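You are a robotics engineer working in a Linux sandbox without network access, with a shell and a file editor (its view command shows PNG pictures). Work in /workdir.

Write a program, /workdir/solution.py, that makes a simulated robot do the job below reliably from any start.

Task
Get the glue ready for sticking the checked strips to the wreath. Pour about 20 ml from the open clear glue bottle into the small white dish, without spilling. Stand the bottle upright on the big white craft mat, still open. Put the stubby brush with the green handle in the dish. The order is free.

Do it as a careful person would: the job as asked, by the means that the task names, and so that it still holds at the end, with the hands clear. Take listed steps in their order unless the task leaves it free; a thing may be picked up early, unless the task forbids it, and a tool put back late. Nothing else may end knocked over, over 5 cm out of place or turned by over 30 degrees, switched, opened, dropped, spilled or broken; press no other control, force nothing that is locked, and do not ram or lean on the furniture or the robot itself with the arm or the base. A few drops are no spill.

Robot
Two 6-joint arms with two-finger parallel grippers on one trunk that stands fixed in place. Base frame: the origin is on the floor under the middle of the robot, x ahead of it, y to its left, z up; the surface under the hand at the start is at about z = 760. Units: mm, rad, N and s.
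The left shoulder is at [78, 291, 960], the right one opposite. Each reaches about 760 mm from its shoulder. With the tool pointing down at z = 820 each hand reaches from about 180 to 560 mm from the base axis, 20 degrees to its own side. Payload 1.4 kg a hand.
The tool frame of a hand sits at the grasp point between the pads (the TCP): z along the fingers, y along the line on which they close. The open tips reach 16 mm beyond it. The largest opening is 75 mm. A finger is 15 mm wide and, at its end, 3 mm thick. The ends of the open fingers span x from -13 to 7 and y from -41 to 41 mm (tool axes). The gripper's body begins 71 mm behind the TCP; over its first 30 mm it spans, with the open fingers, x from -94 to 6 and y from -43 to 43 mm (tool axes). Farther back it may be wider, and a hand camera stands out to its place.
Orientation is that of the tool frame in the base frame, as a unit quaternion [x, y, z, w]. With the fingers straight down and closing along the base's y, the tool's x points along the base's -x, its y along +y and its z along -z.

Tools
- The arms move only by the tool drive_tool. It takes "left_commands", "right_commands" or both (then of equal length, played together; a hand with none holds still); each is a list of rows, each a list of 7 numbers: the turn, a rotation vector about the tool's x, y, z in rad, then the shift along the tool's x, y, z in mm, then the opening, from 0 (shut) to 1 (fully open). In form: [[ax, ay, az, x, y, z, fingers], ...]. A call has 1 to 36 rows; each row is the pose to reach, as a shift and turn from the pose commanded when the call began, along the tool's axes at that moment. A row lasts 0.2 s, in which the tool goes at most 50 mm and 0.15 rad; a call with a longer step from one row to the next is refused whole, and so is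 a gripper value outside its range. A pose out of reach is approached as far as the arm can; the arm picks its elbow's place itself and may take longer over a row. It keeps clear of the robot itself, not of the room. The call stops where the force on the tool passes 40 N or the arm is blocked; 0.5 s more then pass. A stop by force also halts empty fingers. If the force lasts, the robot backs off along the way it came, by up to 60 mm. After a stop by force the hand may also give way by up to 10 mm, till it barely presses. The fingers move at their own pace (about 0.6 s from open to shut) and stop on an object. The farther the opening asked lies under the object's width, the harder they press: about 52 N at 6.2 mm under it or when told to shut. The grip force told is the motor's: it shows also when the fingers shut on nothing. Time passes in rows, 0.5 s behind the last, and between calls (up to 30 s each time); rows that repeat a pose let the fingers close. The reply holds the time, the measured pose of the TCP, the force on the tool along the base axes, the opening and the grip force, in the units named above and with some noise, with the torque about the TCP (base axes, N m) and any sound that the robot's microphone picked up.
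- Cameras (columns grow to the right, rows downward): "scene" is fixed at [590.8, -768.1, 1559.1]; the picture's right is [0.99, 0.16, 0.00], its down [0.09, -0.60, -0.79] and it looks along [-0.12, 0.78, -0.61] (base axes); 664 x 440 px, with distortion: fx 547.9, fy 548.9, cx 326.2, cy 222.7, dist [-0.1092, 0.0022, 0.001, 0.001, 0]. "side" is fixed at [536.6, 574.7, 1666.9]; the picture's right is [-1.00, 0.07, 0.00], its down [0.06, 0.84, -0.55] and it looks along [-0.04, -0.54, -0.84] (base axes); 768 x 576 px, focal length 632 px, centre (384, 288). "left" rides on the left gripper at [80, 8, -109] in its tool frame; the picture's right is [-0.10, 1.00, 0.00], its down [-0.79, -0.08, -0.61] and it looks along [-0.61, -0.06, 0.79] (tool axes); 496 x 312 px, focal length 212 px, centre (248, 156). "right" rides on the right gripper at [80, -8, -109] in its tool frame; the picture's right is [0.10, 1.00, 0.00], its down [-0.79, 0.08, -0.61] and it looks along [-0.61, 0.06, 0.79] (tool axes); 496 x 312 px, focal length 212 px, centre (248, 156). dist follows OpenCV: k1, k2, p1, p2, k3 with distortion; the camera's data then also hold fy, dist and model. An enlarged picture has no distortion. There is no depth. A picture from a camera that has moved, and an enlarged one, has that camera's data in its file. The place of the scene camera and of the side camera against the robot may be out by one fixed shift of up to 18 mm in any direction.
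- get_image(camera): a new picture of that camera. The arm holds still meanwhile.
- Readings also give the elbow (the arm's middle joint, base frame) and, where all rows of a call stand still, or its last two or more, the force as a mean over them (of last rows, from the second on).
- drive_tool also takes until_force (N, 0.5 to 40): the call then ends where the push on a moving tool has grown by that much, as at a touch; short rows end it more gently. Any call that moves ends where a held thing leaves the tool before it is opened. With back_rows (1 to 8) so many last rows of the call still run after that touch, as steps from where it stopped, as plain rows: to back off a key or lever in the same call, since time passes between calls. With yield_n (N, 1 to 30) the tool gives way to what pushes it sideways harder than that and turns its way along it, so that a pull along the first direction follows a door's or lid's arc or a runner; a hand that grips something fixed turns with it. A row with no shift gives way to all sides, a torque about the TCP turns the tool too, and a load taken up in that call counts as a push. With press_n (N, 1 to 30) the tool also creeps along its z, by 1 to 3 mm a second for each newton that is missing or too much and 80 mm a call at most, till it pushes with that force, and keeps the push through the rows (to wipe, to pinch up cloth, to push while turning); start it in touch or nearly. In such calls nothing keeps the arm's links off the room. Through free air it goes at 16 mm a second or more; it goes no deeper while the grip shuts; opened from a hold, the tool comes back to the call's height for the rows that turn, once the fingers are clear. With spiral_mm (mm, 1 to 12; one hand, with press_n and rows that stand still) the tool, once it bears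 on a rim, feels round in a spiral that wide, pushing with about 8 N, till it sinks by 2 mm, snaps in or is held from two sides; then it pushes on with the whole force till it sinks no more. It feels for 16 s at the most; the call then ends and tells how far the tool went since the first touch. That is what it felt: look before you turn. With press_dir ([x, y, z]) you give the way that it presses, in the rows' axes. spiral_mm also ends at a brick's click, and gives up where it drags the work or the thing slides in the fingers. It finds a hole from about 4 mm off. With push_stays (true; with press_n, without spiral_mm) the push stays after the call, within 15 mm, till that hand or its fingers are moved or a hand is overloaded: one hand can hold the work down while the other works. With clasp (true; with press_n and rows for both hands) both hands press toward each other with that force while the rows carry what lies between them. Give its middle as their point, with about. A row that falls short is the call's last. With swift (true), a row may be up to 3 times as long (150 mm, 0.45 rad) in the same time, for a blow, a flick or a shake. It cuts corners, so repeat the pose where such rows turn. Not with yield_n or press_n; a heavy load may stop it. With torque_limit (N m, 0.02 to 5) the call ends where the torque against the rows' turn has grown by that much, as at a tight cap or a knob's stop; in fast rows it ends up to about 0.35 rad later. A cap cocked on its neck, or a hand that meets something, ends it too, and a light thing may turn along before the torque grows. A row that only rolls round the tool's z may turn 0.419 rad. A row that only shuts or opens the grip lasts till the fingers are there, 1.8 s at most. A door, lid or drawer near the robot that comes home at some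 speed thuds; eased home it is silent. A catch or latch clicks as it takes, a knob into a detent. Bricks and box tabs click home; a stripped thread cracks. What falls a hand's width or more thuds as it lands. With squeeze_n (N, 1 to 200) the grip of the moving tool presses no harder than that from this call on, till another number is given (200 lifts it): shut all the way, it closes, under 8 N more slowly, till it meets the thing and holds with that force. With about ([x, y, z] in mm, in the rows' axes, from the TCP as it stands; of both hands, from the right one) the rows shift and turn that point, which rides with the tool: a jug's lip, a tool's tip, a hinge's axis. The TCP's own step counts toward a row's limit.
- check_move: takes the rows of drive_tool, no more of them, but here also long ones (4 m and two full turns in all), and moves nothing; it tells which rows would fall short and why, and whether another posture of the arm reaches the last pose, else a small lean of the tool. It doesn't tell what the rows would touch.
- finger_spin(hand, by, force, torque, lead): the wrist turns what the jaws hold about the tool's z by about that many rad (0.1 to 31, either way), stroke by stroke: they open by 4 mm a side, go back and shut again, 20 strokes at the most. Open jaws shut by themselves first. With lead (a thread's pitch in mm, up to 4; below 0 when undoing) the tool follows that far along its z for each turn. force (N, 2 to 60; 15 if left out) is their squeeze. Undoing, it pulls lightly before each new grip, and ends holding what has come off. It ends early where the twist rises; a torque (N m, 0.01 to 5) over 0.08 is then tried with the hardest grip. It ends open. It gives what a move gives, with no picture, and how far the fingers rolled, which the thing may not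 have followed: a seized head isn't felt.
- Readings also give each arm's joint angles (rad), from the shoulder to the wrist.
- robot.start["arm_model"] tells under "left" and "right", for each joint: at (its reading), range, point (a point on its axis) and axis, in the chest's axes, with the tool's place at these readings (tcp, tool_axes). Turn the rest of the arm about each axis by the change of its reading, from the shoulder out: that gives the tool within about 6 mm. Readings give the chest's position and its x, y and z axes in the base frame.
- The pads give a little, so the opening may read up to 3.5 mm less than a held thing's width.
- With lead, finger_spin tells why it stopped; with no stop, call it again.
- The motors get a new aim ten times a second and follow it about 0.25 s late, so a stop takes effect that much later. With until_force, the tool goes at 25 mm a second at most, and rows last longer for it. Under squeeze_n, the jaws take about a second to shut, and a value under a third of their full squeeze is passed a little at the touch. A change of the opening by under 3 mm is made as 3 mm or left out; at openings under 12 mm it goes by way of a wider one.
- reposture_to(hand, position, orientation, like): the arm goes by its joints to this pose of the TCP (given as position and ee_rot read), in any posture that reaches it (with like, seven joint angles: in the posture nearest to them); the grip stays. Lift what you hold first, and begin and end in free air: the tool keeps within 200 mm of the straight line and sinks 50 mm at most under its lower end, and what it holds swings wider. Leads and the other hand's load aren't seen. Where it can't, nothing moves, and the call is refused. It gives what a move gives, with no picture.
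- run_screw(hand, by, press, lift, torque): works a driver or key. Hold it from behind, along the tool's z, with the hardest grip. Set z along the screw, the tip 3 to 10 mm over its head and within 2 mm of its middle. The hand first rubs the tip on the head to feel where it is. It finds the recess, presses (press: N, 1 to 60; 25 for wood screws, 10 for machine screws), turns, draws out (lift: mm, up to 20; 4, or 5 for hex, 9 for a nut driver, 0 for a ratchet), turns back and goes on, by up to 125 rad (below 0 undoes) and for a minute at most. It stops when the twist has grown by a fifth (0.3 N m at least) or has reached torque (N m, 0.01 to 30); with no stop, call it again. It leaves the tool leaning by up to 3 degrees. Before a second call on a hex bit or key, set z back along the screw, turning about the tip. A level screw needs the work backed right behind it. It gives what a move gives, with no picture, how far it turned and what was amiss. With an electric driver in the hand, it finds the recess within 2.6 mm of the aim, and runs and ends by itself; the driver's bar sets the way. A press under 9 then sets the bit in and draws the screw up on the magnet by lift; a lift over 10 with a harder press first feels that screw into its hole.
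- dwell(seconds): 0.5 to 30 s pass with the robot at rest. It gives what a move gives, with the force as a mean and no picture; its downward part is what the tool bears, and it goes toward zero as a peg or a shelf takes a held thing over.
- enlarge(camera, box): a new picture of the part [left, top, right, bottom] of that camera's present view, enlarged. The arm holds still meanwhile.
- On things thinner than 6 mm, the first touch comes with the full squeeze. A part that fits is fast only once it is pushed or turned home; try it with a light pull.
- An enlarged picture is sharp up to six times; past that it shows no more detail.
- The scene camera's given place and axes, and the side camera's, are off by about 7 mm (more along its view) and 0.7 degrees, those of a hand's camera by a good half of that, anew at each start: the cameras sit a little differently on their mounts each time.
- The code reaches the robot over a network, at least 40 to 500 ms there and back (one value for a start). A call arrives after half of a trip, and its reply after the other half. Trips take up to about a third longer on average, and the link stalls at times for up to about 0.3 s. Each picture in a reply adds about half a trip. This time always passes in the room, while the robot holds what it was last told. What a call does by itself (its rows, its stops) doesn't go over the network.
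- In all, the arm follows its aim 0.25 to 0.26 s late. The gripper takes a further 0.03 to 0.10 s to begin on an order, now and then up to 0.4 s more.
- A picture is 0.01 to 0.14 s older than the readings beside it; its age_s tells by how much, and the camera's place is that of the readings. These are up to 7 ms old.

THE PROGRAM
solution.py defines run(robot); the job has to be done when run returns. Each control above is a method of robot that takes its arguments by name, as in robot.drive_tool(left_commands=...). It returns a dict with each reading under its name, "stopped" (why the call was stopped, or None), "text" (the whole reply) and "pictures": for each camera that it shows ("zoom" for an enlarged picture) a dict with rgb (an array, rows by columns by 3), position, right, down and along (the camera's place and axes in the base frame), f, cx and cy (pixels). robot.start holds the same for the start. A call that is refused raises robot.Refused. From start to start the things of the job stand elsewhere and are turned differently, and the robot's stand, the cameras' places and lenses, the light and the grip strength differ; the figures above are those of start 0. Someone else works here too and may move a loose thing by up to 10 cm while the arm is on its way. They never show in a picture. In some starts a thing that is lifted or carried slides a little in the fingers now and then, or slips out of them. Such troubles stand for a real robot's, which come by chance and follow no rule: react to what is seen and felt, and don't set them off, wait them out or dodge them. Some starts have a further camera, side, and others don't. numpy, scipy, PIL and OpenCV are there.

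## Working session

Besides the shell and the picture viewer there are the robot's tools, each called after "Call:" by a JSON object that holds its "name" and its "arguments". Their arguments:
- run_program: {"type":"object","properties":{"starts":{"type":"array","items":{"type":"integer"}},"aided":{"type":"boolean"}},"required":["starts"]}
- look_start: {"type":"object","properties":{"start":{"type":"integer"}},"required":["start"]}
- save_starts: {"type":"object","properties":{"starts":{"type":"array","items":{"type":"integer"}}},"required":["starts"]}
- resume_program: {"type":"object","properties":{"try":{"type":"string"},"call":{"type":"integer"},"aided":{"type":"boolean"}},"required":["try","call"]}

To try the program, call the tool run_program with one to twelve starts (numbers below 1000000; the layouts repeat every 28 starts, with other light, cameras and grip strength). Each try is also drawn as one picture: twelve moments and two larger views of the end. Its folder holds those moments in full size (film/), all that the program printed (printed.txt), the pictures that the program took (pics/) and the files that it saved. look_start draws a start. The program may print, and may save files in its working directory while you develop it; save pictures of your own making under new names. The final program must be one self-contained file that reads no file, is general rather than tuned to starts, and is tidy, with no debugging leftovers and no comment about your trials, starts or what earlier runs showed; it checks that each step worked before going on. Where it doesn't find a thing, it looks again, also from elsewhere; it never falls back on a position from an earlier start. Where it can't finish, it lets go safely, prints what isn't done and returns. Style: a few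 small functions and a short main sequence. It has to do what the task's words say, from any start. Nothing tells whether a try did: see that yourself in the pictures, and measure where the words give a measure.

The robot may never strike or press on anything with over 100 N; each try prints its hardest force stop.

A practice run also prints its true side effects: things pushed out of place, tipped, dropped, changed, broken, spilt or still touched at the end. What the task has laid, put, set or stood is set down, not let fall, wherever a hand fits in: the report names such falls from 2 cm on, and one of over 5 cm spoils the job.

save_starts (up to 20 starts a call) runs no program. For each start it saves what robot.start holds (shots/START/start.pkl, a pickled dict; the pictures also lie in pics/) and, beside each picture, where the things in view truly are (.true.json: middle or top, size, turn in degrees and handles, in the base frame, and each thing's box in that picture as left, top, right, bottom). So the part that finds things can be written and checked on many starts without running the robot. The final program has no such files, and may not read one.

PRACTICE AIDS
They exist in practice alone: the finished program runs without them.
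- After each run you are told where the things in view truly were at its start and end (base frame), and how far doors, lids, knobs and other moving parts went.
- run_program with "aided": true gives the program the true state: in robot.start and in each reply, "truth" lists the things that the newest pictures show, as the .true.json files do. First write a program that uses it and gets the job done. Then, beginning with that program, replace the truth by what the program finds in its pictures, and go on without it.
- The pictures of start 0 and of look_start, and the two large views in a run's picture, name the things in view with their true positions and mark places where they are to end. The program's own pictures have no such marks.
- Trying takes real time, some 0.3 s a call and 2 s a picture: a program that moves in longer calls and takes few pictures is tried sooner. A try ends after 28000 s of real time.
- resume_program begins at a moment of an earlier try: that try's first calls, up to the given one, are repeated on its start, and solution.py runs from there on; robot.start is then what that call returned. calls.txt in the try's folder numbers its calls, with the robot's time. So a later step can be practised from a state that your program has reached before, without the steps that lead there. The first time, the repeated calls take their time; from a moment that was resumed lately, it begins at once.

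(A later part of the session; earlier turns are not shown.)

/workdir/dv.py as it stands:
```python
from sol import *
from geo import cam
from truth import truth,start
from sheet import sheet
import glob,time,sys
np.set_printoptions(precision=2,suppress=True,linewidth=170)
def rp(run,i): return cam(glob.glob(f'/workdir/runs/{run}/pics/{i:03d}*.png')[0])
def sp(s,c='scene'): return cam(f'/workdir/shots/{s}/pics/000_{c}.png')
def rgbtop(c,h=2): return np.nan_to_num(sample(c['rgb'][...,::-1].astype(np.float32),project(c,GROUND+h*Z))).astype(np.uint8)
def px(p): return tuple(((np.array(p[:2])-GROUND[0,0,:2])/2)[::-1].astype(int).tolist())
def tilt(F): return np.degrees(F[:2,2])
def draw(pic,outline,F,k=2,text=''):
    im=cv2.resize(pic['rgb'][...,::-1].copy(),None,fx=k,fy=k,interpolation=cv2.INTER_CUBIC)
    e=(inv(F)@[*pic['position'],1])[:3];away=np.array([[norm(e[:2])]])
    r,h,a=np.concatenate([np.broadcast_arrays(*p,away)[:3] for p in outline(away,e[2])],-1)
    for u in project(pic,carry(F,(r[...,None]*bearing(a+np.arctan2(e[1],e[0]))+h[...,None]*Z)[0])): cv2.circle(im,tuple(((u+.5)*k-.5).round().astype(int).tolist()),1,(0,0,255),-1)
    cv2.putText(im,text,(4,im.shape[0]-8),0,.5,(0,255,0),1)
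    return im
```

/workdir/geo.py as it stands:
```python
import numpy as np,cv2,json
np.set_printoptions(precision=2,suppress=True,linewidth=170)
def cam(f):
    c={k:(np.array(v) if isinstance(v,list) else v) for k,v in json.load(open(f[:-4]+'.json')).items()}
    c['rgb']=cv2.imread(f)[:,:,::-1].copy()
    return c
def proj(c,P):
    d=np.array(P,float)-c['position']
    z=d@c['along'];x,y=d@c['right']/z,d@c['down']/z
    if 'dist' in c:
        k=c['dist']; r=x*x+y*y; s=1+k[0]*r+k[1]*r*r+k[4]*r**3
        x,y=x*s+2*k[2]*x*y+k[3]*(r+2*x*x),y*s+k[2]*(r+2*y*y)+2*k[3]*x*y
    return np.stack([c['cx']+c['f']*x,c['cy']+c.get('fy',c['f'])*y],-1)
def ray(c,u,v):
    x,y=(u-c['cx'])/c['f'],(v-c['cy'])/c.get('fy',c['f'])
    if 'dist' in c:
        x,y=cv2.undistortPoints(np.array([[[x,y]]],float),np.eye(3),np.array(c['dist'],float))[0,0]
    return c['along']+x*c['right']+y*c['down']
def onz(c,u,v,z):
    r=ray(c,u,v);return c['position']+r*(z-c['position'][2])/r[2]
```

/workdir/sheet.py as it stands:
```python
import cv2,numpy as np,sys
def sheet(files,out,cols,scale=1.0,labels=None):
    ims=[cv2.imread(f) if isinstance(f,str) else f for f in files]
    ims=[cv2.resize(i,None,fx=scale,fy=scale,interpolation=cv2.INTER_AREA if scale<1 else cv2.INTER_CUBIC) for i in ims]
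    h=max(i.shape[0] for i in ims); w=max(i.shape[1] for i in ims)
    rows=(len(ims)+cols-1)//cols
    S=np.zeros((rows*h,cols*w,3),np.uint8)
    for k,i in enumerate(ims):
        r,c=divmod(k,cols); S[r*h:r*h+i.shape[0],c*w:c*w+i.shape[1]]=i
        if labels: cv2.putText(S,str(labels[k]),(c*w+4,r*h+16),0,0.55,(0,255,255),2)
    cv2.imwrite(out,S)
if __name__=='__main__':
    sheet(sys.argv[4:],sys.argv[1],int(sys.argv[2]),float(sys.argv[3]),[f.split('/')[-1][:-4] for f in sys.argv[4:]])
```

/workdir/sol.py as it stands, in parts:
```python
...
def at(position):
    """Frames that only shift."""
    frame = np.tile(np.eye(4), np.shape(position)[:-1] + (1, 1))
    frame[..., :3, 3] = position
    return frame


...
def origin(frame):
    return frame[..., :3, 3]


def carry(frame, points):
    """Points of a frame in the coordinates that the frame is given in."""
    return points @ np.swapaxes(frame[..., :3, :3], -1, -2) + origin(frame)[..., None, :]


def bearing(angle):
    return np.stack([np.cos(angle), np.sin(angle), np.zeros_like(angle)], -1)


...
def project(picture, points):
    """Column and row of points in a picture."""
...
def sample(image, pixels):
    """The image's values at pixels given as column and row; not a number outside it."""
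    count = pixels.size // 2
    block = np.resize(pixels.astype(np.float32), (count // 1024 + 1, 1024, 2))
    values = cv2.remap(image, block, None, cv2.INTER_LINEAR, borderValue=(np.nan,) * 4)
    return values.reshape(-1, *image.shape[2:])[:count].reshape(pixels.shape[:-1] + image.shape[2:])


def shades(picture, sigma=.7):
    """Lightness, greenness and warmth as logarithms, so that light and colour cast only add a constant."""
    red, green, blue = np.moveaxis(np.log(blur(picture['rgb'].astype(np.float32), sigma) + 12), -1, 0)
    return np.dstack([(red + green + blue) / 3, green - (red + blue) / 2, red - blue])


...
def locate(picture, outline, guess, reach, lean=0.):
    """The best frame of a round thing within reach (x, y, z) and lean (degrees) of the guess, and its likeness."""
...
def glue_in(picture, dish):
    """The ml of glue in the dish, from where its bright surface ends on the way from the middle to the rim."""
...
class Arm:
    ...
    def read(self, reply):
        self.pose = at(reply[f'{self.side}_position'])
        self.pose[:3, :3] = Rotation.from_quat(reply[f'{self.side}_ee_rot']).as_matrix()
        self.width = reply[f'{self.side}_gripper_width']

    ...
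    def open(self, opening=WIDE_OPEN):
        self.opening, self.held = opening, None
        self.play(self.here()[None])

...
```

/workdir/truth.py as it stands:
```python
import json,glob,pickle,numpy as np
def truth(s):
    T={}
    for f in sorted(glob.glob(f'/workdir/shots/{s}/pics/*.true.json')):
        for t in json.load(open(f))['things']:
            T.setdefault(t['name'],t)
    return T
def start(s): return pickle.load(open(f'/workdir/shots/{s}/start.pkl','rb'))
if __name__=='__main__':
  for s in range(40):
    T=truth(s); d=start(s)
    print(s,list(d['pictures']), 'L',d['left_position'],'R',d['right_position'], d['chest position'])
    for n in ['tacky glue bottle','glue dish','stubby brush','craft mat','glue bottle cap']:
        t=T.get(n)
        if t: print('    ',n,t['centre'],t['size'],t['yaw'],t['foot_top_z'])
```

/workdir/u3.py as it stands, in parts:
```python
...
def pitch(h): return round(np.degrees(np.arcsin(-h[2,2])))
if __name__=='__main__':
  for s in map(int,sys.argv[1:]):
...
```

```bash
cd /workdir; cut -c1-200 runs/010_start20/printed.txt | head -175
```

```text
    1 t5 l 22r [-11.  509.1 977.1] F [1.6 1.  0.6] w 75.0  err [ 0.9 -1.3 -0.1] 0.4deg
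    2 t10 r 19r [ -14.3 -513.1  979. ] F [-0.3 -1.5  1.8] w 75.0  err [-2.4 -2.7  1.8] 0.4deg
    3 get_image scene bottle[ 386. -240.  818.]/61/0 dish[378. -46. 775.]/-22/0 brush[ 384. -164.  767.]/-6/0
   > locate bottle 0.73 [ 386.2 -231.6  760. ] lean[0. 0.] yaw0 rel[ -63.8 -231.6    0. ]
   > locate dish 1.22 [378.3 -37.9 760. ] lean[0. 0.] yaw0 rel[-71.7 -37.9   0. ]
   > find_mat 1.50 [736.  56. 760.] lean[0. 0.] yaw90
    4 get_image side bottle[ 386. -240.  818.]/61/0 dish[378. -46. 775.]/-22/0 brush[ 384. -164.  767.]/-6/0
   > locate bottle 0.94 [ 409.6 -243.9  760. ] lean[0. 0.] yaw0 rel[ -40.4 -243.9    0. ]
   > locate dish 1.31 [403.  -53.8 760. ] lean[0. 0.] yaw0 rel[-47.  -53.8   0. ]
   > find_mat 1.09 [756.  36. 760.] lean[0. 0.] yaw88
   > plan_bottle right pitch 58 camup True None
    5 t24 r 20r [ 225.2 -513.8  959.4] F [-2.7  0.8 -0.7] w 75.0  err [-0.2  4.1 -3.2] 0.8deg
    6 t29 r 20r [ 389.6 -218.1  958.6] F [-0.8 -2.2  0.6] w 75.0  err [ 1.  -1.5  2.5] 0.8deg
    7 get_image right bottle[ 386. -240.  818.]/61/0 dish[378. -46. 775.]/-22/0 brush[ 384. -164.  767.]/-6/0
   > locate bottle 0.97 [ 392.  -228.4  762.2] lean[ 2.3 -2.4] yaw0 rel[-17.6  15.5   2.2]
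solution.py:252: RuntimeWarning: overflow encountered in multiply
  return CELL * cv2.distanceTransform((~mask).astype(np.uint8), cv2.DIST_L2, 5)
   > offset [-14.9  12.7   2.1]
   > hover bottle right 41  ease [69.6 66.4 21.7 59.6]
    8 t32 r  6r [ 376.  -202.8  884.5] F [1.4 0.7 1.5] w 75.0  err [2.3 1.1 1.3] 0.8deg
    9 get_image right bottle[ 386. -240.  818.]/61/0 dish[378. -46. 775.]/-22/0 brush[ 384. -164.  767.]/-6/0
   > locate bottle 0.90 [ 390.7 -229.7  772.4] lean[0.3 0.1] yaw-0 rel[-4.   1.5 10.3]
   > offset [-18.6  14.3  12.4]
   10 t34 r  1r [ 369.3 -201.7  887.4] F [ 3.   2.  -1.6] w 75.0  err [-0.8  0.6 -6.1] 0.6deg
   11 t36 r  7r [ 391.  -227.4  844.7] F [0.6 1.6 1.2] w 75.0  err [-0.   2.2  6.3] 0.9deg
   12 t37 r  1r [ 391.5 -229.9  838.1] F [-0.1  1.1  1.5] w 75.0  err [ 0.5 -0.3 -0.3] 0.8deg
   13 t40 r  1r [ 391.6 -230.9  837.6] F [-0.8 -1.5  0.6] w 44.8 squeeze_n=25  err [ 0.1 -1.  -0.5] 0.5deg
   14 get_image right bottle[ 390. -238.  818.]/62/0 dish[378. -46. 775.]/-22/0 brush[ 384. -164.  767.]/-6/0
   > locate neck 0.92 [ 391.2 -227.1  771.6] lean[-0.3 -0.4] yaw-52 rel[-3.2  1.5  0. ]
   15 t43 r  9r [ 387.7 -234.9  893.9] F [ 0.4  0.1 -2.7] w 44.8  err [-3.9 -4.  -8.7] 1.5deg
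   16 t47 r 13r [ 416.7 -131.6  940.4] F [-1.9 -1.5 -2. ] w 44.8  err [ 1.  -1.9  5. ] 0.7deg
   17 t50 r 12r [411.1 -18.7 905.3] F [ 2.3  1.9 -0.8] w 44.8  err [4.  1.6 1.9] 0.5deg
   18 get_image right bottle[417. -23. 892.]/-33/34 dish[378. -46. 775.]/-22/0 brush[ 384. -164.  767.]/-6/0
   > locate dish 1.38 [382.4 -42.2 770.1] lean[ 0.9 -2.1] yaw0 rel[-2.1 -2.7 -2.3]
   > offset [-20.2  10.5  10.1]
   > hover dish right 294  ease [47.3 21.7 16.5  7.7]
   > tip [217.5   0.    0. ] 40.0 x1
   19 t52 r  1r [404.2 -25.  890.4] F [ 9.   5.6 -0.4] w 44.8  err [ -1.3  -1.  -10.7] 1.9deg
   20 t54 r  9r [406.5 -22.1 849.6] F [ 5.   3.5 -2.4] w 44.8  err [-4.3 -2.1  1. ] 1.9deg
   21 get_image right bottle[414. -25. 837.]/-39/59 dish[378. -46. 775.]/-22/0 brush[ 384. -164.  767.]/-6/0
   > locate dish 1.30 [378.7 -41.8 769.2] lean[-2.2  1.1] yaw0 rel[-4.1  1.5 -1. ]
   > offset [-25.4  12.6   9.1]
   > locate neck 0.79 [455.   13.7 822.6] lean[-41.  -31.2] yaw-143 rel[ 1.1 -0.7  0. ]
   > glue_in 4.3 ml
   > tip [217.5   0.    0. ] 74.0 x17
   22 t62 r 33r [404.5 -17.6 848.1] F [ 7.   5.1 -3. ] w 44.8  err [-1.1  0.4  0.5] 2.1deg
   23 get_image right bottle[412. -21. 835.]/-39/59 dish[378. -46. 775.]/-22/0 brush[ 384. -164.  767.]/-6/0
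   > locate dish 1.23 [378.5 -41.9 769.4] lean[-1.9  1.2] yaw0 rel[ 0.8 -0.6  0.3]
   > offset [-25.5  12.6   9.4]
   > locate neck 0.80 [453.4  17.7 821.1] lean[-40.9 -31.3] yaw-142 rel[ 1.   0.2 -0. ]
   > glue_in 4.3 ml
   > tip [217.5   0.    0. ] 76.1 x17
   24 t71 r 33r [405.3 -18.4 846.6] F [ 2.4  1.6 -2.5] w 44.8  err [-0.2 -0.4 -1.3] 2.2deg
   25 get_image right bottle[412. -21. 834.]/-39/58 dish[378. -46. 775.]/-22/0 brush[ 384. -164.  767.]/-6/0
   > locate dish 1.25 [379.2 -42.9 768.7] lean[-2.8  1.5] yaw0 rel[ 1.7 -1.6 -0.7]
   > offset [-25.2  11.7   8.7]
   > locate neck 0.77 [453.   17.5 818.4] lean[-40.8 -31.3] yaw-142 rel[ 2.1 -1.  -0. ]
   > glue_in 4.4 ml
   > tip [217.5   0.    0. ] 78.2 x17
   26 t79 r 33r [406.2 -17.5 848.4] F [ 3.6  4.1 -2.3] w 44.8  err [0.4 1.3 1.2] 2.1deg
   27 get_image right bottle[413. -20. 836.]/-39/58 dish[378. -46. 775.]/-22/0 brush[ 384. -164.  767.]/-6/0
   > locate dish 1.19 [379.3 -42.2 769.2] lean[-0.5  0.9] yaw0 rel[ 1.5 -0.1  0.5]
   > offset [-24.   12.1   9.2]
   > locate neck 0.78 [454.7  17.6 820.4] lean[-40.8 -31.4] yaw-142 rel[ 2.   0.3 -0. ]
   > glue_in 4.2 ml
   > tip [217.5   0.    0. ] 80.2 x17
   28 t87 r 33r [406.1 -18.5 847.6] F [ 1.1  3.  -2.9] w 44.8  err [-0.9 -0.  -0.1] 2.2deg
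   29 get_image right bottle[413. -20. 835.]/-38/58 dish[378. -46. 775.]/-22/0 brush[ 384. -164.  767.]/-6/0
   > locate dish 1.21 [379.3 -43.1 769.2] lean[-1.9  1.6] yaw0 rel[ 0.3 -1.3  0. ]
   > offset [-24.6  11.6   9.2]
   > locate neck 0.75 [454.3  17.  819.6] lean[-40.7 -31.4] yaw-142 rel[ 1.9 -0.1  0. ]
   > glue_in 4.4 ml
   > tip [217.5   0.    0. ] 82.3 x17
   30 t95 r 33r [407.2 -19.2 846.9] F [2.9 3.1 0.2] w 44.8  err [ 0.8 -0.3 -0.8] 2.2deg
   31 get_image right bottle[413. -21. 834.]/-39/58 dish[378. -46. 775.]/-22/0 brush[ 384. -164.  767.]/-6/0
   > locate dish 1.22 [379.7 -43.1 769.1] lean[-2.4  1.4] yaw0 rel[ 1.3 -0.8 -0.1]
   > offset [-24.5  11.5   9.1]
   > locate neck 0.79 [455.4  16.3 819.1] lean[-40.7 -31.4] yaw-142 rel[ 1.7 -0.1  0. ]
   > glue_in 4.3 ml
   > tip [217.5   0.    0. ] 84.4 x17
   32 t103 r 33r [406.2 -20.4 847.2] F [ 3.2  2.9 -0.8] w 44.8  err [-0.2 -1.3 -0.4] 2.1deg
   33 get_image right bottle[413. -22. 834.]/-39/58 dish[378. -46. 775.]/-22/0 brush[ 384. -164.  767.]/-6/0
   > locate dish 1.23 [379.8 -42.  768.5] lean[-0.6  0.3] yaw0 rel[ 1.4  0.4 -0.5]
   > offset [-23.5  12.    8.5]
   > locate neck 0.78 [454.6  15.2 819.8] lean[-40.9 -31.2] yaw-142 rel[ 1.4 -0.3  0. ]
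   > glue_in 4.3 ml
   > tip [217.5   0.    0. ] 86.5 x17
   34 t111 r 33r [409.4 -16.1 849.5] F [ 4.   3.1 -0.6] w 44.8  err [1.9 2.4 2.5] 1.9deg
   35 get_image right bottle[416. -19. 837.]/-39/58 dish[378. -46. 775.]/-22/0 brush[ 384. -164.  767.]/-6/0
   > locate dish 1.23 [378.7 -42.3 768.8] lean[-2.3  1.9] yaw0 rel[-0.8 -0.4  0.3]
   > offset [-25.4  12.5   8.8]
   > locate neck 0.81 [457.5  19.5 821.6] lean[-40.9 -31.3] yaw-142 rel[ 2.1 -0.5 -0. ]
   > glue_in 4.5 ml
   > tip [217.5   0.    0. ] 88.5 x17
   36 t119 r 33r [404.3 -19.2 847.3] F [ 2.7  2.  -1.7] w 44.8  err [-1.3 -1.2  0. ] 1.8deg
   37 get_image right bottle[412. -22. 835.]/-39/59 dish[378. -46. 775.]/-22/0 brush[ 384. -164.  767.]/-6/0
   > locate dish 1.27 [378.7 -41.5 768.5] lean[-2.5  0.2] yaw0 rel[ 1.1 -0.1 -0.3]
   > offset [-25.6  12.5   8.5]
   > locate neck 0.78 [452.8  16.3 819.9] lean[-40.9 -31.5] yaw-142 rel[ 1.7 -0.   0. ]
   > glue_in 4.3 ml
   > tip [217.5   0.    0. ] 90.6 x17
   38 t128 r 33r [406.9 -18.3 846.7] F [ 4.9  5.5 -2. ] w 44.8  err [ 1.5 -0.2 -0.3] 1.9deg
   39 get_image right bottle[413. -21. 834.]/-39/58 dish[378. -46. 775.]/-22/0 brush[ 384. -164.  767.]/-6/0
   > locate dish 1.22 [378.8 -42.2 769. ] lean[-2.   0.7] yaw0 rel[ 1.4 -0.9  0.5]
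   > offset [-25.2  11.9   9. ]
   > locate neck 0.77 [454.6  17.7 818.7] lean[-41.  -31.2] yaw-142 rel[ 2.2 -1.2 -0. ]
   > glue_in 4.2 ml
   > tip [217.5   0.    0. ] 92.7 x17
   40 t136 r 33r [405.  -17.5 846.8] F [ 2.9  3.  -1. ] w 44.8  err [-0.8  1.1 -0.7] 2.1deg
   41 get_image right bottle[412. -21. 834.]/-39/58 dish[378. -46. 775.]/-22/0 brush[ 384. -164.  767.]/-6/0
   > locate dish 1.23 [378.2 -41.7 769.4] lean[-2.1  1.7] yaw0 rel[0.4 0.2 0.4]
   > offset [-25.9  13.    9.4]
   > locate neck 0.72 [452.4  18.7 818.5] lean[-40.9 -31.3] yaw-142 rel[ 2.4 -1.4 -0. ]
   > glue_in 4.7 ml
   > tip [217.5   0.    0. ] 94.6 x17
   42 t144 r 33r [405.2 -17.6 848.8] F [ 2.8  2.6 -1.2] w 44.8  err [ 0.1 -0.1  0.9] 1.8deg
   43 get_image right bottle[412. -21. 836.]/-39/58 dish[378. -46. 775.]/-22/0 brush[ 384. -164.  767.]/-6/0
   > locate dish 1.23 [378.9 -42.2 769. ] lean[-3.7  1.8] yaw0 rel[ 1.8 -1.4 -0.4]
   > offset [-25.9  12.5   8.9]
   > locate neck 0.77 [453.6  17.8 821.2] lean[-41.  -31.3] yaw-142 rel[ 2.  -0.3  0. ]
   > glue_in 5.2 ml
   > tip [217.5   0.    0. ] 96.5 x17
   44 t152 r 33r [405.1 -17.7 849.5] F [ 5.2  4.6 -0.3] w 44.8  err [0.  0.3 2.1] 1.8deg
   45 get_image right bottle[412. -21. 836.]/-39/59 dish[378. -46. 775.]/-22/0 brush[ 384. -164.  767.]/-6/0
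   > locate dish 1.21 [379.4 -42.6 768.9] lean[-4.9  1.4] yaw0 rel[ 2.3 -1.3 -0. ]
   > offset [-26.   12.    8.8]
   > locate neck 0.75 [452.5  18.3 821. ] lean[-40.9 -31.5] yaw-142 rel[ 3.  -1.1 -0. ]
   > glue_in 13.9 ml
   > tip [217.5   0.    0. ] 96.1 x11
   46 t159 r 27r [406.2 -17.8 847.7] F [ 4.5  2.6 -1.1] w 44.8  err [-0.4  0.9 -2.3] 1.7deg
   47 get_image right bottle[413. -20. 835.]/-39/59 dish[378. -46. 775.]/-22/0 brush[ 384. -164.  767.]/-6/0
   > locate dish 1.23 [379.7 -42.6 768.7] lean[-3.7  1.1] yaw0 rel[ 2.7 -0.7 -0.1]
   > offset [-25.2  11.8   8.6]
   > locate neck 0.81 [455.   17.2 820.2] lean[-41.  -31.4] yaw-142 rel[-1.   1.5 -0. ]
   > glue_in 13.9 ml
   > tip [217.5   0.    0. ] 98.2 x17
   48 t167 r 33r [407.7 -18.8 851.8] F [ 2.9  2.6 -1.1] w 44.8  err [0.3 0.1 1.9] 1.5deg
   49 get_image right bottle[414. -20. 839.]/-39/59 dish[378. -46. 775.]/-22/0 brush[ 384. -164.  767.]/-6/0
   > locate dish 1.21 [379.9 -42.5 768.8] lean[-0.2  0.3] yaw0 rel[ 2.1 -0.4  0.2]
   > offset [-23.2  11.5   8.8]
   > locate neck 0.82 [456.1  17.  824.6] lean[-40.9 -31.7] yaw-142 rel[-1.2  0.9 -0. ]
   > glue_in 21.0 ml
   50 t170 r  9r [407.8 -21.4 910.2] F [-6.4 -5.4 -2.1] w 44.8  err [2.9 1.1 8.5] 0.4deg
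   51 t174 r 14r [514.8 -91.4 918.2] F [-4.2 -2.4  0.5] w 44.8  err [-3.4  2.3 -0.4] 0.7deg
   52 t177 r 13r [ 577.5 -147.   893.7] F [2.1 1.7 0.5] w 44.8  err [ 0.9  1.9 -1.1] 1.1deg
   53 t179 r  4r [ 578.3 -148.7  868.7] F [1.2 1.3 1.8] w 44.8  err [1.7 0.2 1.9] 1.0deg
   54 t182 r 18r [ 581.2 -148.6  843.2] F [-0.7 -0.1  0.1] w 44.8 until_force=7 stopped in row 11 (right hand): the force on the tool changed by as much as was asked; the commanded pose now lies on th
   55 t183 r  1r [ 581.1 -148.1  843.2] F [0.1 0.8 0.9] w 74.8  err [-0.1  0.5  0. ] 0.0deg
   56 t186 r  9r [ 556. -128.  887.] F [-1.5 -2.2 -1.5] w 74.8  err [ -0.7  -4.3 -11.3] 1.3deg
   57 t188 r  6r [ 558.4 -121.6  987.4] F [-11.5  -8.6  -4.2] w 74.8  err [ 1.7  2.1 14.1] 0.7deg
   58 get_image right bottle[ 582. -157.  820.]/70/0 dish[378. -46. 775.]/-22/0 brush[ 384. -164.  767.]/-6/0
   > locate bottle 1.10 [ 593.4 -148.6  768. ] lean[-0.2 -0.1] yaw-0 rel[12.2 -0.9 -9.2]
   > offset [-11.3  10.5  -0.4]
   59 t194 r 21r [ 326.7 -597.9 1004.1] F [ 8.3 -4.6  2.8] w 74.8  err [ -2.4  -0.  -10.1] 0.7deg
   60 t199 r 20r [ -10.7 -511.5  983.6] F [ 0.1 -3.5  2.4] w 74.8  err [ 1.2 -1.1  6.4] 0.6deg
   61 get_image scene bottle[ 582. -157.  820.]/70/0 dish[378. -46. 775.]/-22/0 brush[ 384. -164.  767.]/-6/0
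   > locate bottle 0.70 [ 581.9 -151.6  760. ] lean[0. 0.] yaw0 rel[ 131.9 -151.6    0. ]
   > locate dish 1.22 [378.6 -38.2 760. ] lean[0. 0.] yaw0 rel[-71.4 -38.2   0. ]
   > find_mat 1.49 [736.  56. 760.] lean[0. 0.] yaw90
   62 get_image side bottle[ 582. -157.  820.]/70/0 dish[378. -46. 775.]/-22/0 brush[ 384. -164.  767.]/-6/0
   > locate bottle 0.95 [ 601.2 -159.5  760. ] lean[0. 0.] yaw0 rel[ 151.2 -159.5    0. ]
   > locate dish 1.32 [402.9 -53.7 760. ] lean[0. 0.] yaw0 rel[-47.1 -53.7   0. ]
   > find_mat 1.09 [756.  36. 760.] lean[0. 0.] yaw88
   63 get_image scene bottle[ 582. -157.  820.]/70/0 dish[378. -46. 775.]/-22/0 brush[ 384. -164.  767.]/-6/0
   > find_brush 0.94 [ 369. -155.  760.] lean[0. 0.] yaw-4
   > locate dish 1.23 [378.4 -38.2 760. ] lean[0. 0.] yaw0 rel[-71.6 -38.2   0. ]
   > locate bottle 0.71 [ 582.  -151.9  760. ] lean[0. 0.] yaw0 rel[ 132.  -151.9    0. ]
   64 get_image side bottle[ 582. -157.  820.]/70/0 dish[378. -46. 775.]/-22/0 brush[ 384. -164.  767.]/-6/0
   > find_brush 1.02 [ 389.4 -166.4  760. ] lean[0. 0.] yaw-6
   > locate dish 1.32 [402.9 -53.7 760. ] lean[0. 0.] yaw0 rel[-47.1 -53.7   0. ]
   > locate bottle 0.94 [ 601.2 -159.5  760. ] lean[0. 0.] yaw0 rel[ 151.2 -159.5    0. ]
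   65 t220 r 20r [ 382.1 -165.2  913.7] F [2.6 0.8 0.6] w 51.2  err [-0.   0.4  0.9] 0.4deg
   66 get_image right bottle[ 582. -157.  820.]/70/0 dish[378. -46. 775.]/-22/0 brush[ 384. -164.  767.]/-6/0
   > find_brush 0.98 [ 375.3 -166.   760. ] lean[0. 0.] yaw-6
   > offset [-14.2   0.4   0. ]
```

View /workdir/runs/010_start20/film.png

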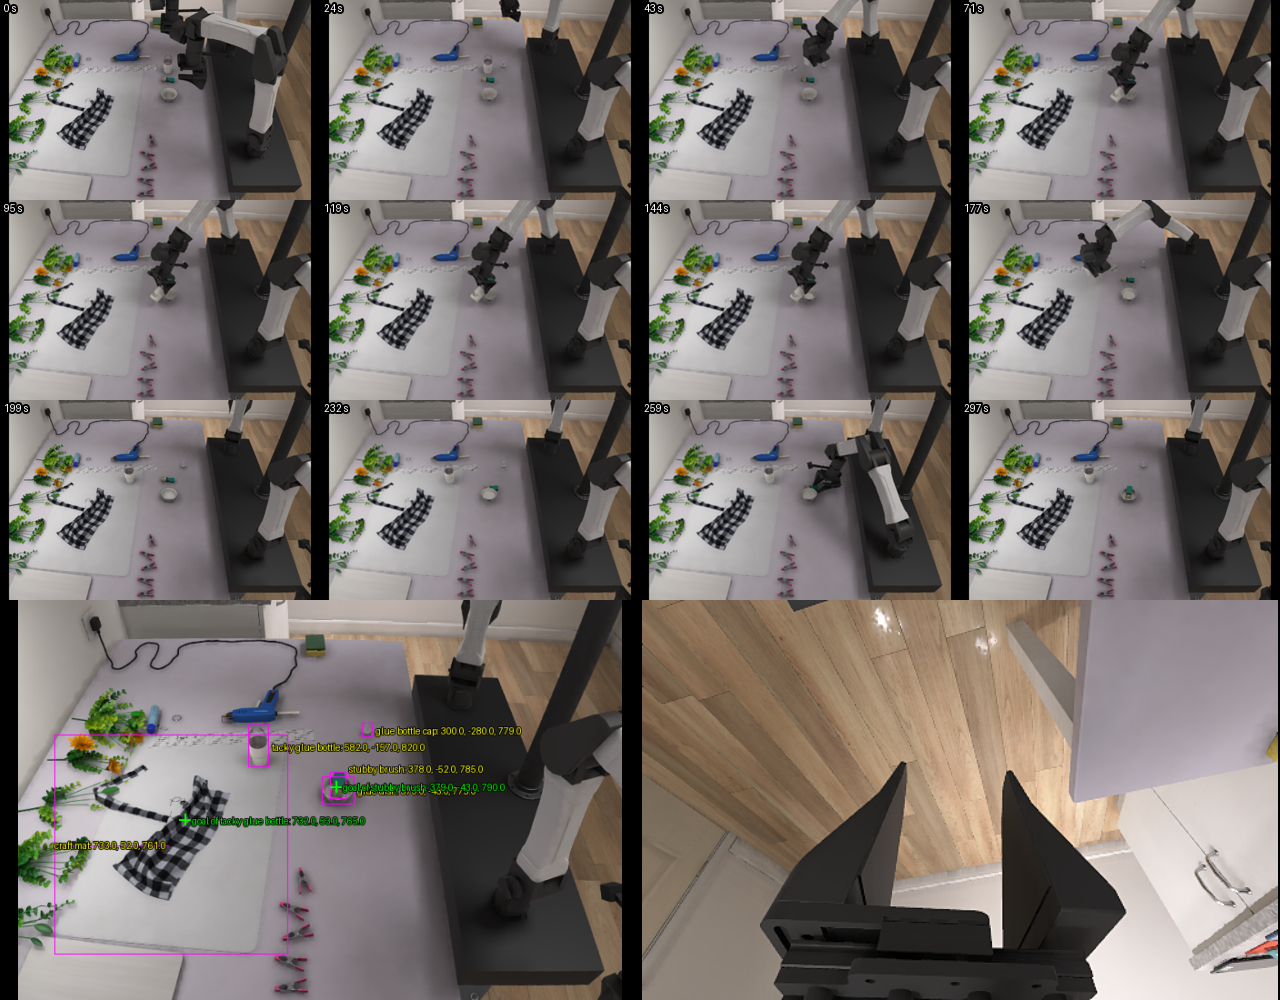

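```bash
cd /workdir && cut -c1-260 runs/010_start20/printed.txt | sed -n '176,215p'; grep -h "stopped in row" runs/010_start20/printed.txt | head -2; cat > u4.py <<'E'
from dv import *
def unwrap(c,F):
    s=np.arange(-23,24.5,.25)[:,None];r=23+np.where(s<0,s,.52*s);z=4.5+np.maximum(s,0)
    v=origin(F)-c['position'];a=np.arctan2(v[1],v[0])+np.radians(np.arange(-180,180,2))
    return cv2.split(sample(shades(c),project(c,carry(F,r[...,None]*bearing(a)+z[...,None]*Z))))
def panel(c,guess,lab=''):
    F,s=locate(c,dish_outline,at(guess),(32,32,16),4);L,G,W=unwrap(c,F)
    f=lambda a,k:cv2.resize(cv2.cvtColor(np.nan_to_num(np.clip(128+(a-np.nanmedian(a[150:180,60:120]))*k,0,255)).astype(np.uint8)[::-1],cv2.COLOR_GRAY2BGR),(200,190))
    u=project(c,origin(F)+15*Z).astype(int);x0=np.clip(u[0]-110,0,276);y0=np.clip(u[1]-55,0,202)
    im=cv2.resize(c['rgb'][y0:y0+110,x0:x0+220,::-1].copy(),(380,190),interpolation=cv2.INTER_CUBIC)
    im=np.hstack([im,f(L,250),f(W,900)]);cv2.putText(im,f'{lab} {glue_in(c,F):.1f}',(4,180),0,.6,(0,0,255),2)
    return im,F,L
if __name__=='__main__':
    run=sys.argv[1];guess=np.array(eval(sys.argv[2]),float)
    sheet([panel(rp(run,int(i)),guess,i)[0] for i in sys.argv[3:]],'v/a.png',2)
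E
python3 u4.py 010_start20 "[379,-42,769]" 18 21 37 39 41 43 45 47 49 89
```

```text
   > hover brush right 74 [ 0  0 85  0] ease [73.7 46.8 16.6]
   67 t223 r  7r [ 371.2 -162.2  827.5] F [-1.  -0.8  2.9] w 51.2  err [3.2 3.  4.7] 1.0deg
   68 get_image right bottle[ 582. -157.  820.]/70/0 dish[378. -46. 775.]/-22/0 brush[ 366. -104.  767.]/0/0
   > find_brush 0.94 [ 350.1 -101.4  760. ] lean[0. 0.] yaw1
put_brush: the brush is not where it was seen
   69 t225 r  1r [ 371.  -162.1  827.5] F [-0.6 -0.2  1.4] w 51.2  err [-0.2  0.1  0. ] 0.8deg
   70 t227 r  7r [ 363.1 -164.3  957. ] F [-0.2 -1.3 -2. ] w 51.2  err [ -2.3  -2.8 -10.3] 1.0deg
   71 t232 r 19r [ -11.3 -508.   981.4] F [-0.3 -3.3  2.1] w 51.2  err [0.6 2.4 4.2] 0.7deg
   72 get_image scene bottle[ 582. -157.  820.]/70/0 dish[378. -46. 775.]/-22/0 brush[ 366. -104.  767.]/0/0
   > find_brush 0.55 [ 347.9 -100.5  760. ] lean[0. 0.] yaw-5
   > locate dish 1.12 [378.7 -37.4 760. ] lean[0. 0.] yaw0 rel[-71.3 -37.4   0. ]
   > locate bottle 0.70 [ 581.9 -151.9  760. ] lean[0. 0.] yaw0 rel[ 131.9 -151.9    0. ]
   73 get_image side bottle[ 582. -157.  820.]/70/0 dish[378. -46. 775.]/-22/0 brush[ 366. -104.  767.]/0/0
   > find_brush 1.00 [ 371.4 -109.1  760. ] lean[0. 0.] yaw-0
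   > locate dish 1.32 [402.9 -53.8 760. ] lean[0. 0.] yaw0 rel[-47.1 -53.8   0. ]
   > locate bottle 0.94 [ 601.2 -159.4  760. ] lean[0. 0.] yaw0 rel[ 151.2 -159.4    0. ]
   74 t246 l 23r [373.2 490.1 976.5] F [-5.1 -1.8 -2.8] w 50.0  err [-3.2 -5.8 -0.4] 0.6deg
   75 t251 l 23r [ 368.6 -106.6  915.1] F [-0.2  0.5  0.8] w 50.0  err [3.1 3.  2. ] 0.5deg
   76 get_image left bottle[ 582. -157.  820.]/70/0 dish[378. -46. 775.]/-22/0 brush[ 366. -104.  767.]/0/0
   > find_brush 0.99 [ 348.7 -101.7  760. ] lean[0. 0.] yaw-1
   > offset [-22.7   7.4   0. ]
   > hover brush left 123 [ 20   0  70 180] ease [38.  22.8  8.9]
   77 t254 l  7r [ 343.1 -105.6  820.7] F [ 2.1 -0.8  0.9] w 50.0  err [ 0.3 -3.5 -2.4] 0.4deg
   78 get_image left bottle[ 582. -157.  820.]/70/0 dish[378. -46. 775.]/-22/0 brush[ 366. -104.  767.]/0/0
   > find_brush 0.94 [ 347.8 -102.8  760. ] lean[0. 0.] yaw-2
   > offset [-23.6   6.3   0. ]
   79 t256 l  2r [ 341.6 -102.1  809.4] F [-0.8  2.9  1. ] w 50.0  err [-0.3  1.   1.3] 0.1deg
   80 t259 l 17r [ 341.7 -101.5  780.8] F [-0.3  0.2  0.2] w 50.0 until_force=7 stopped in row 13 (left hand): the force on the tool changed by as much as was asked; the commanded pose now lies on the row's line, as far along as the tool got stopped in row 13 
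   81 t260 l  1r [ 341.9 -101.5  780.9] F [-1.   0.2  0.1] w 50.0  err [ 0.2  0.  -2.9] 0.0deg
   82 get_image left bottle[ 582. -157.  820.]/70/0 dish[378. -46. 775.]/-22/0 brush[ 366. -104.  767.]/0/0
   > find_brush 0.95 [ 349.1 -102.2  764.7] lean[0. 0.] yaw-1
   > offset [-22.3   6.9   4.7]
   83 t262 l  1r [ 343.1 -103.3  785. ] F [-1.2  4.9  0.4] w 50.0  err [-0.  -0.7  4.1] 0.6deg
   84 t263 l  1r [ 343.9 -105.2  784.9] F [0.1 0.5 1.8] w 50.0  err [ 0.8 -2.6  4. ] 1.1deg
   85 t264 l  1r [ 343.8 -103.9  781.5] F [-1.   1.5  2.2] w 50.0  err [ 0.7 -1.3  0.6] 1.1deg
   86 t266 l  1r [ 343.7 -103.4  780. ] F [ 1.2 -1.3  1.8] w 30.0 squeeze_n=25  err [-0.1  0.5 -1.5] 1.2deg
   87 t268 l  9r [340.1 -95.6 830. ] F [-2.3  2.1 -2. ] w 30.0  err [ -3.6   7.8 -15. ] 1.1deg
   88 t273 l 18r [376.2 -70.9 900.6] F [-5.7  6.3 -1.7] w 30.0  err [-0.2 -3.6 12.6] 0.7deg
   89 get_image left bottle[ 582. -157.  820.]/70/0 dish[379. -44. 775.]/-22/0 brush[384. -61. 877.]/58/35
   > locate dish 1.09 [379.  -38.  766.1] lean[ 2.5 -1. ] yaw0 rel[-1.6  8.9  1.4]
   54 t182 r 18r [ 581.2 -148.6  843.2] F [-0.7 -0.1  0.1] w 44.8 until_force=7 stopped in row 11 (right hand): the force on the tool changed by as much as was asked; the commanded pose now lies on the row's line, as far along as the tool got stopped in row 11 (right hand): the force on the tool changed by as much as was asked; the commanded pose now lies on the row's line, as far along as the tool got err [ 2.9  0.1 44.5] 1.0deg
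   80 t259 l 17r [ 341.7 -101.5  780.8] F [-0.3  0.2  0.2] w 50.0 until_force=7 stopped in row 13 (left hand): the force on the tool changed by as much as was asked; the commanded pose now lies on the row's line, as far along as the tool got stopped in row 13 (left hand): the force on the tool changed by as much as was asked; the commanded pose now lies on the row's line, as far along as the tool got err [ 0.1  0.6 36.4] 0.6degTraceback (most recent call last):
  File "/workdir/u4.py", line 15, in <module>
    sheet([panel(rp(run,int(i)),guess,i)[0] for i in sys.argv[3:]],'v/a.png',2)
                 ~~^^^^^^^^^^^^
  File "/workdir/dv.py", line 7, in rp
    def rp(run,i): return cam(glob.glob(f'/workdir/runs/{run}/pics/{i:03d}*.png')[0])
                              ~~~~~~~~~~~~~~~~~~~~~~~~~~~~~~~~~~~~~~~~~~~~~~~~~~~^^^
IndexError: list index out of range
```

View /workdir/v/a.png

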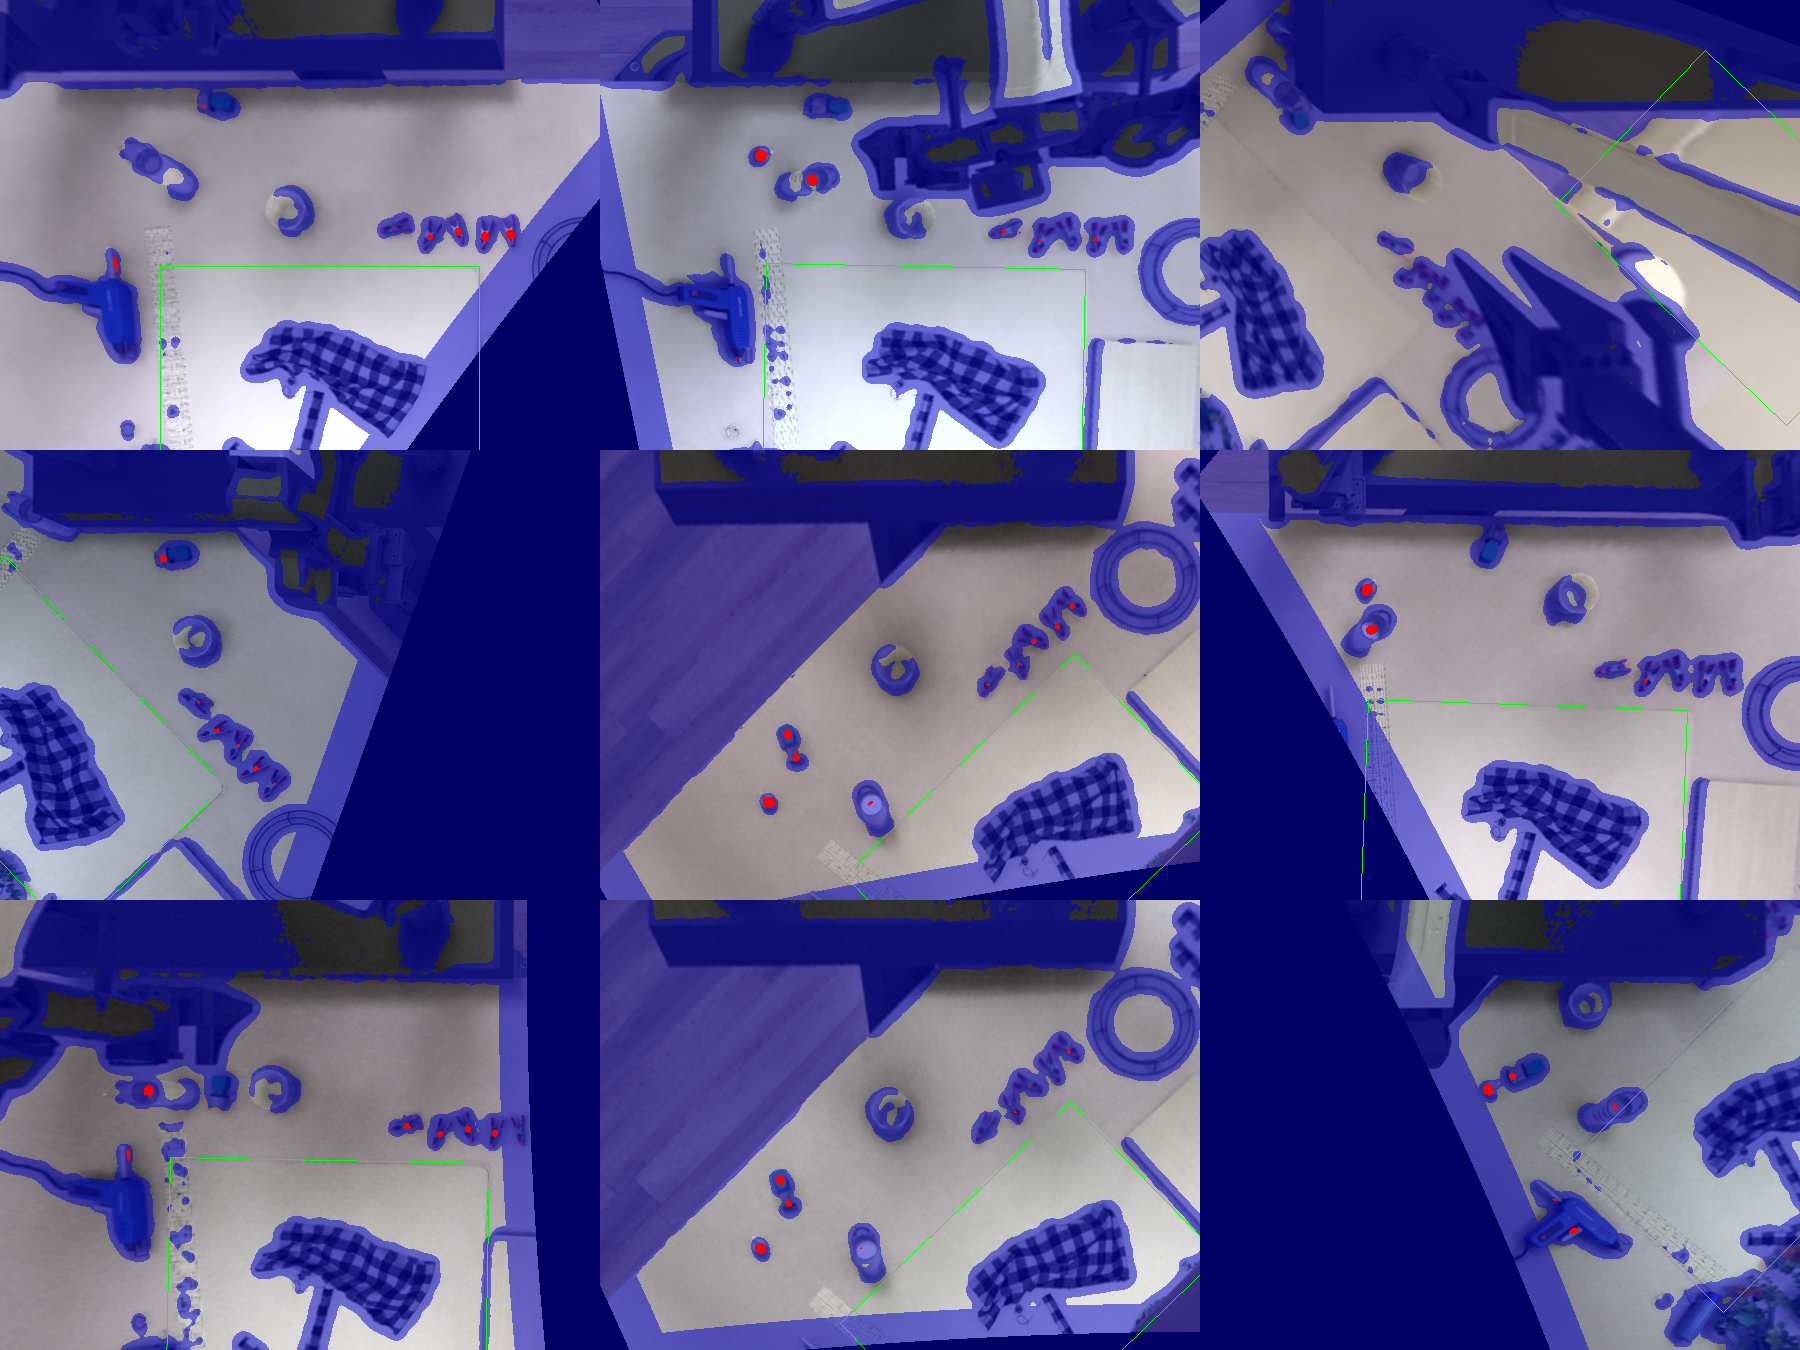

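```bash
cd /workdir && ls runs/010_start20/pics/*.png | xargs -n1 basename | tr '\n' ' '; head -8 runs/010_start20/calls.txt | cut -c1-150
```

```text
000_left.png 000_right.png 000_scene.png 000_side.png 004_scene.png 005_side.png 009_right.png 012_right.png 018_right.png 024_right.png 027_right.png 030_right.png 033_right.png 036_right.png 039_right.png 042_right.png 045_right.png 048_right.png 051_right.png 054_right.png 057_right.png 060_right.png 063_right.png 065_right.png 068_right.png 079_right.png 083_scene.png 084_side.png 085_scene.png 086_side.png 089_right.png 091_right.png 096_scene.png 097_side.png 101_left.png 103_left.png 108_left.png 116_left.png 118_left.png 126_left.png 1 5.3 s drive_tool
2 10.2 s drive_tool
3 10.6 s get_image
4 14.5 s get_image
5 24.5 s drive_tool
6 29.3 s drive_tool
7 29.6 s get_image
8 32.5 s drive_tool
```

```bash
cd /workdir && python3 - <<'E'
s=open('dv.py').read()
s=s.replace("def rp(run,i): return cam(glob.glob(f'/workdir/runs/{run}/pics/{i:03d}*.png')[0])","""def pics(run):
    d=glob.glob(f'/workdir/runs/{run}*')[0]
    calls=[int(l.split()[0]) for l in open(d+'/calls.txt') if 'get_image' in l or 'enlarge' in l]
    return dict(zip(calls,sorted(f for f in glob.glob(d+'/pics/*.png') if '/000_' not in f)))
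def rp(run,i): return cam(pics(run)[i])""")
open('dv.py','w').write(s)
E
python3 u4.py 010_start20 "[379,-42,769]" 18 21 37 39 41 43 45 47 49 89
```

```text
(no output)
```

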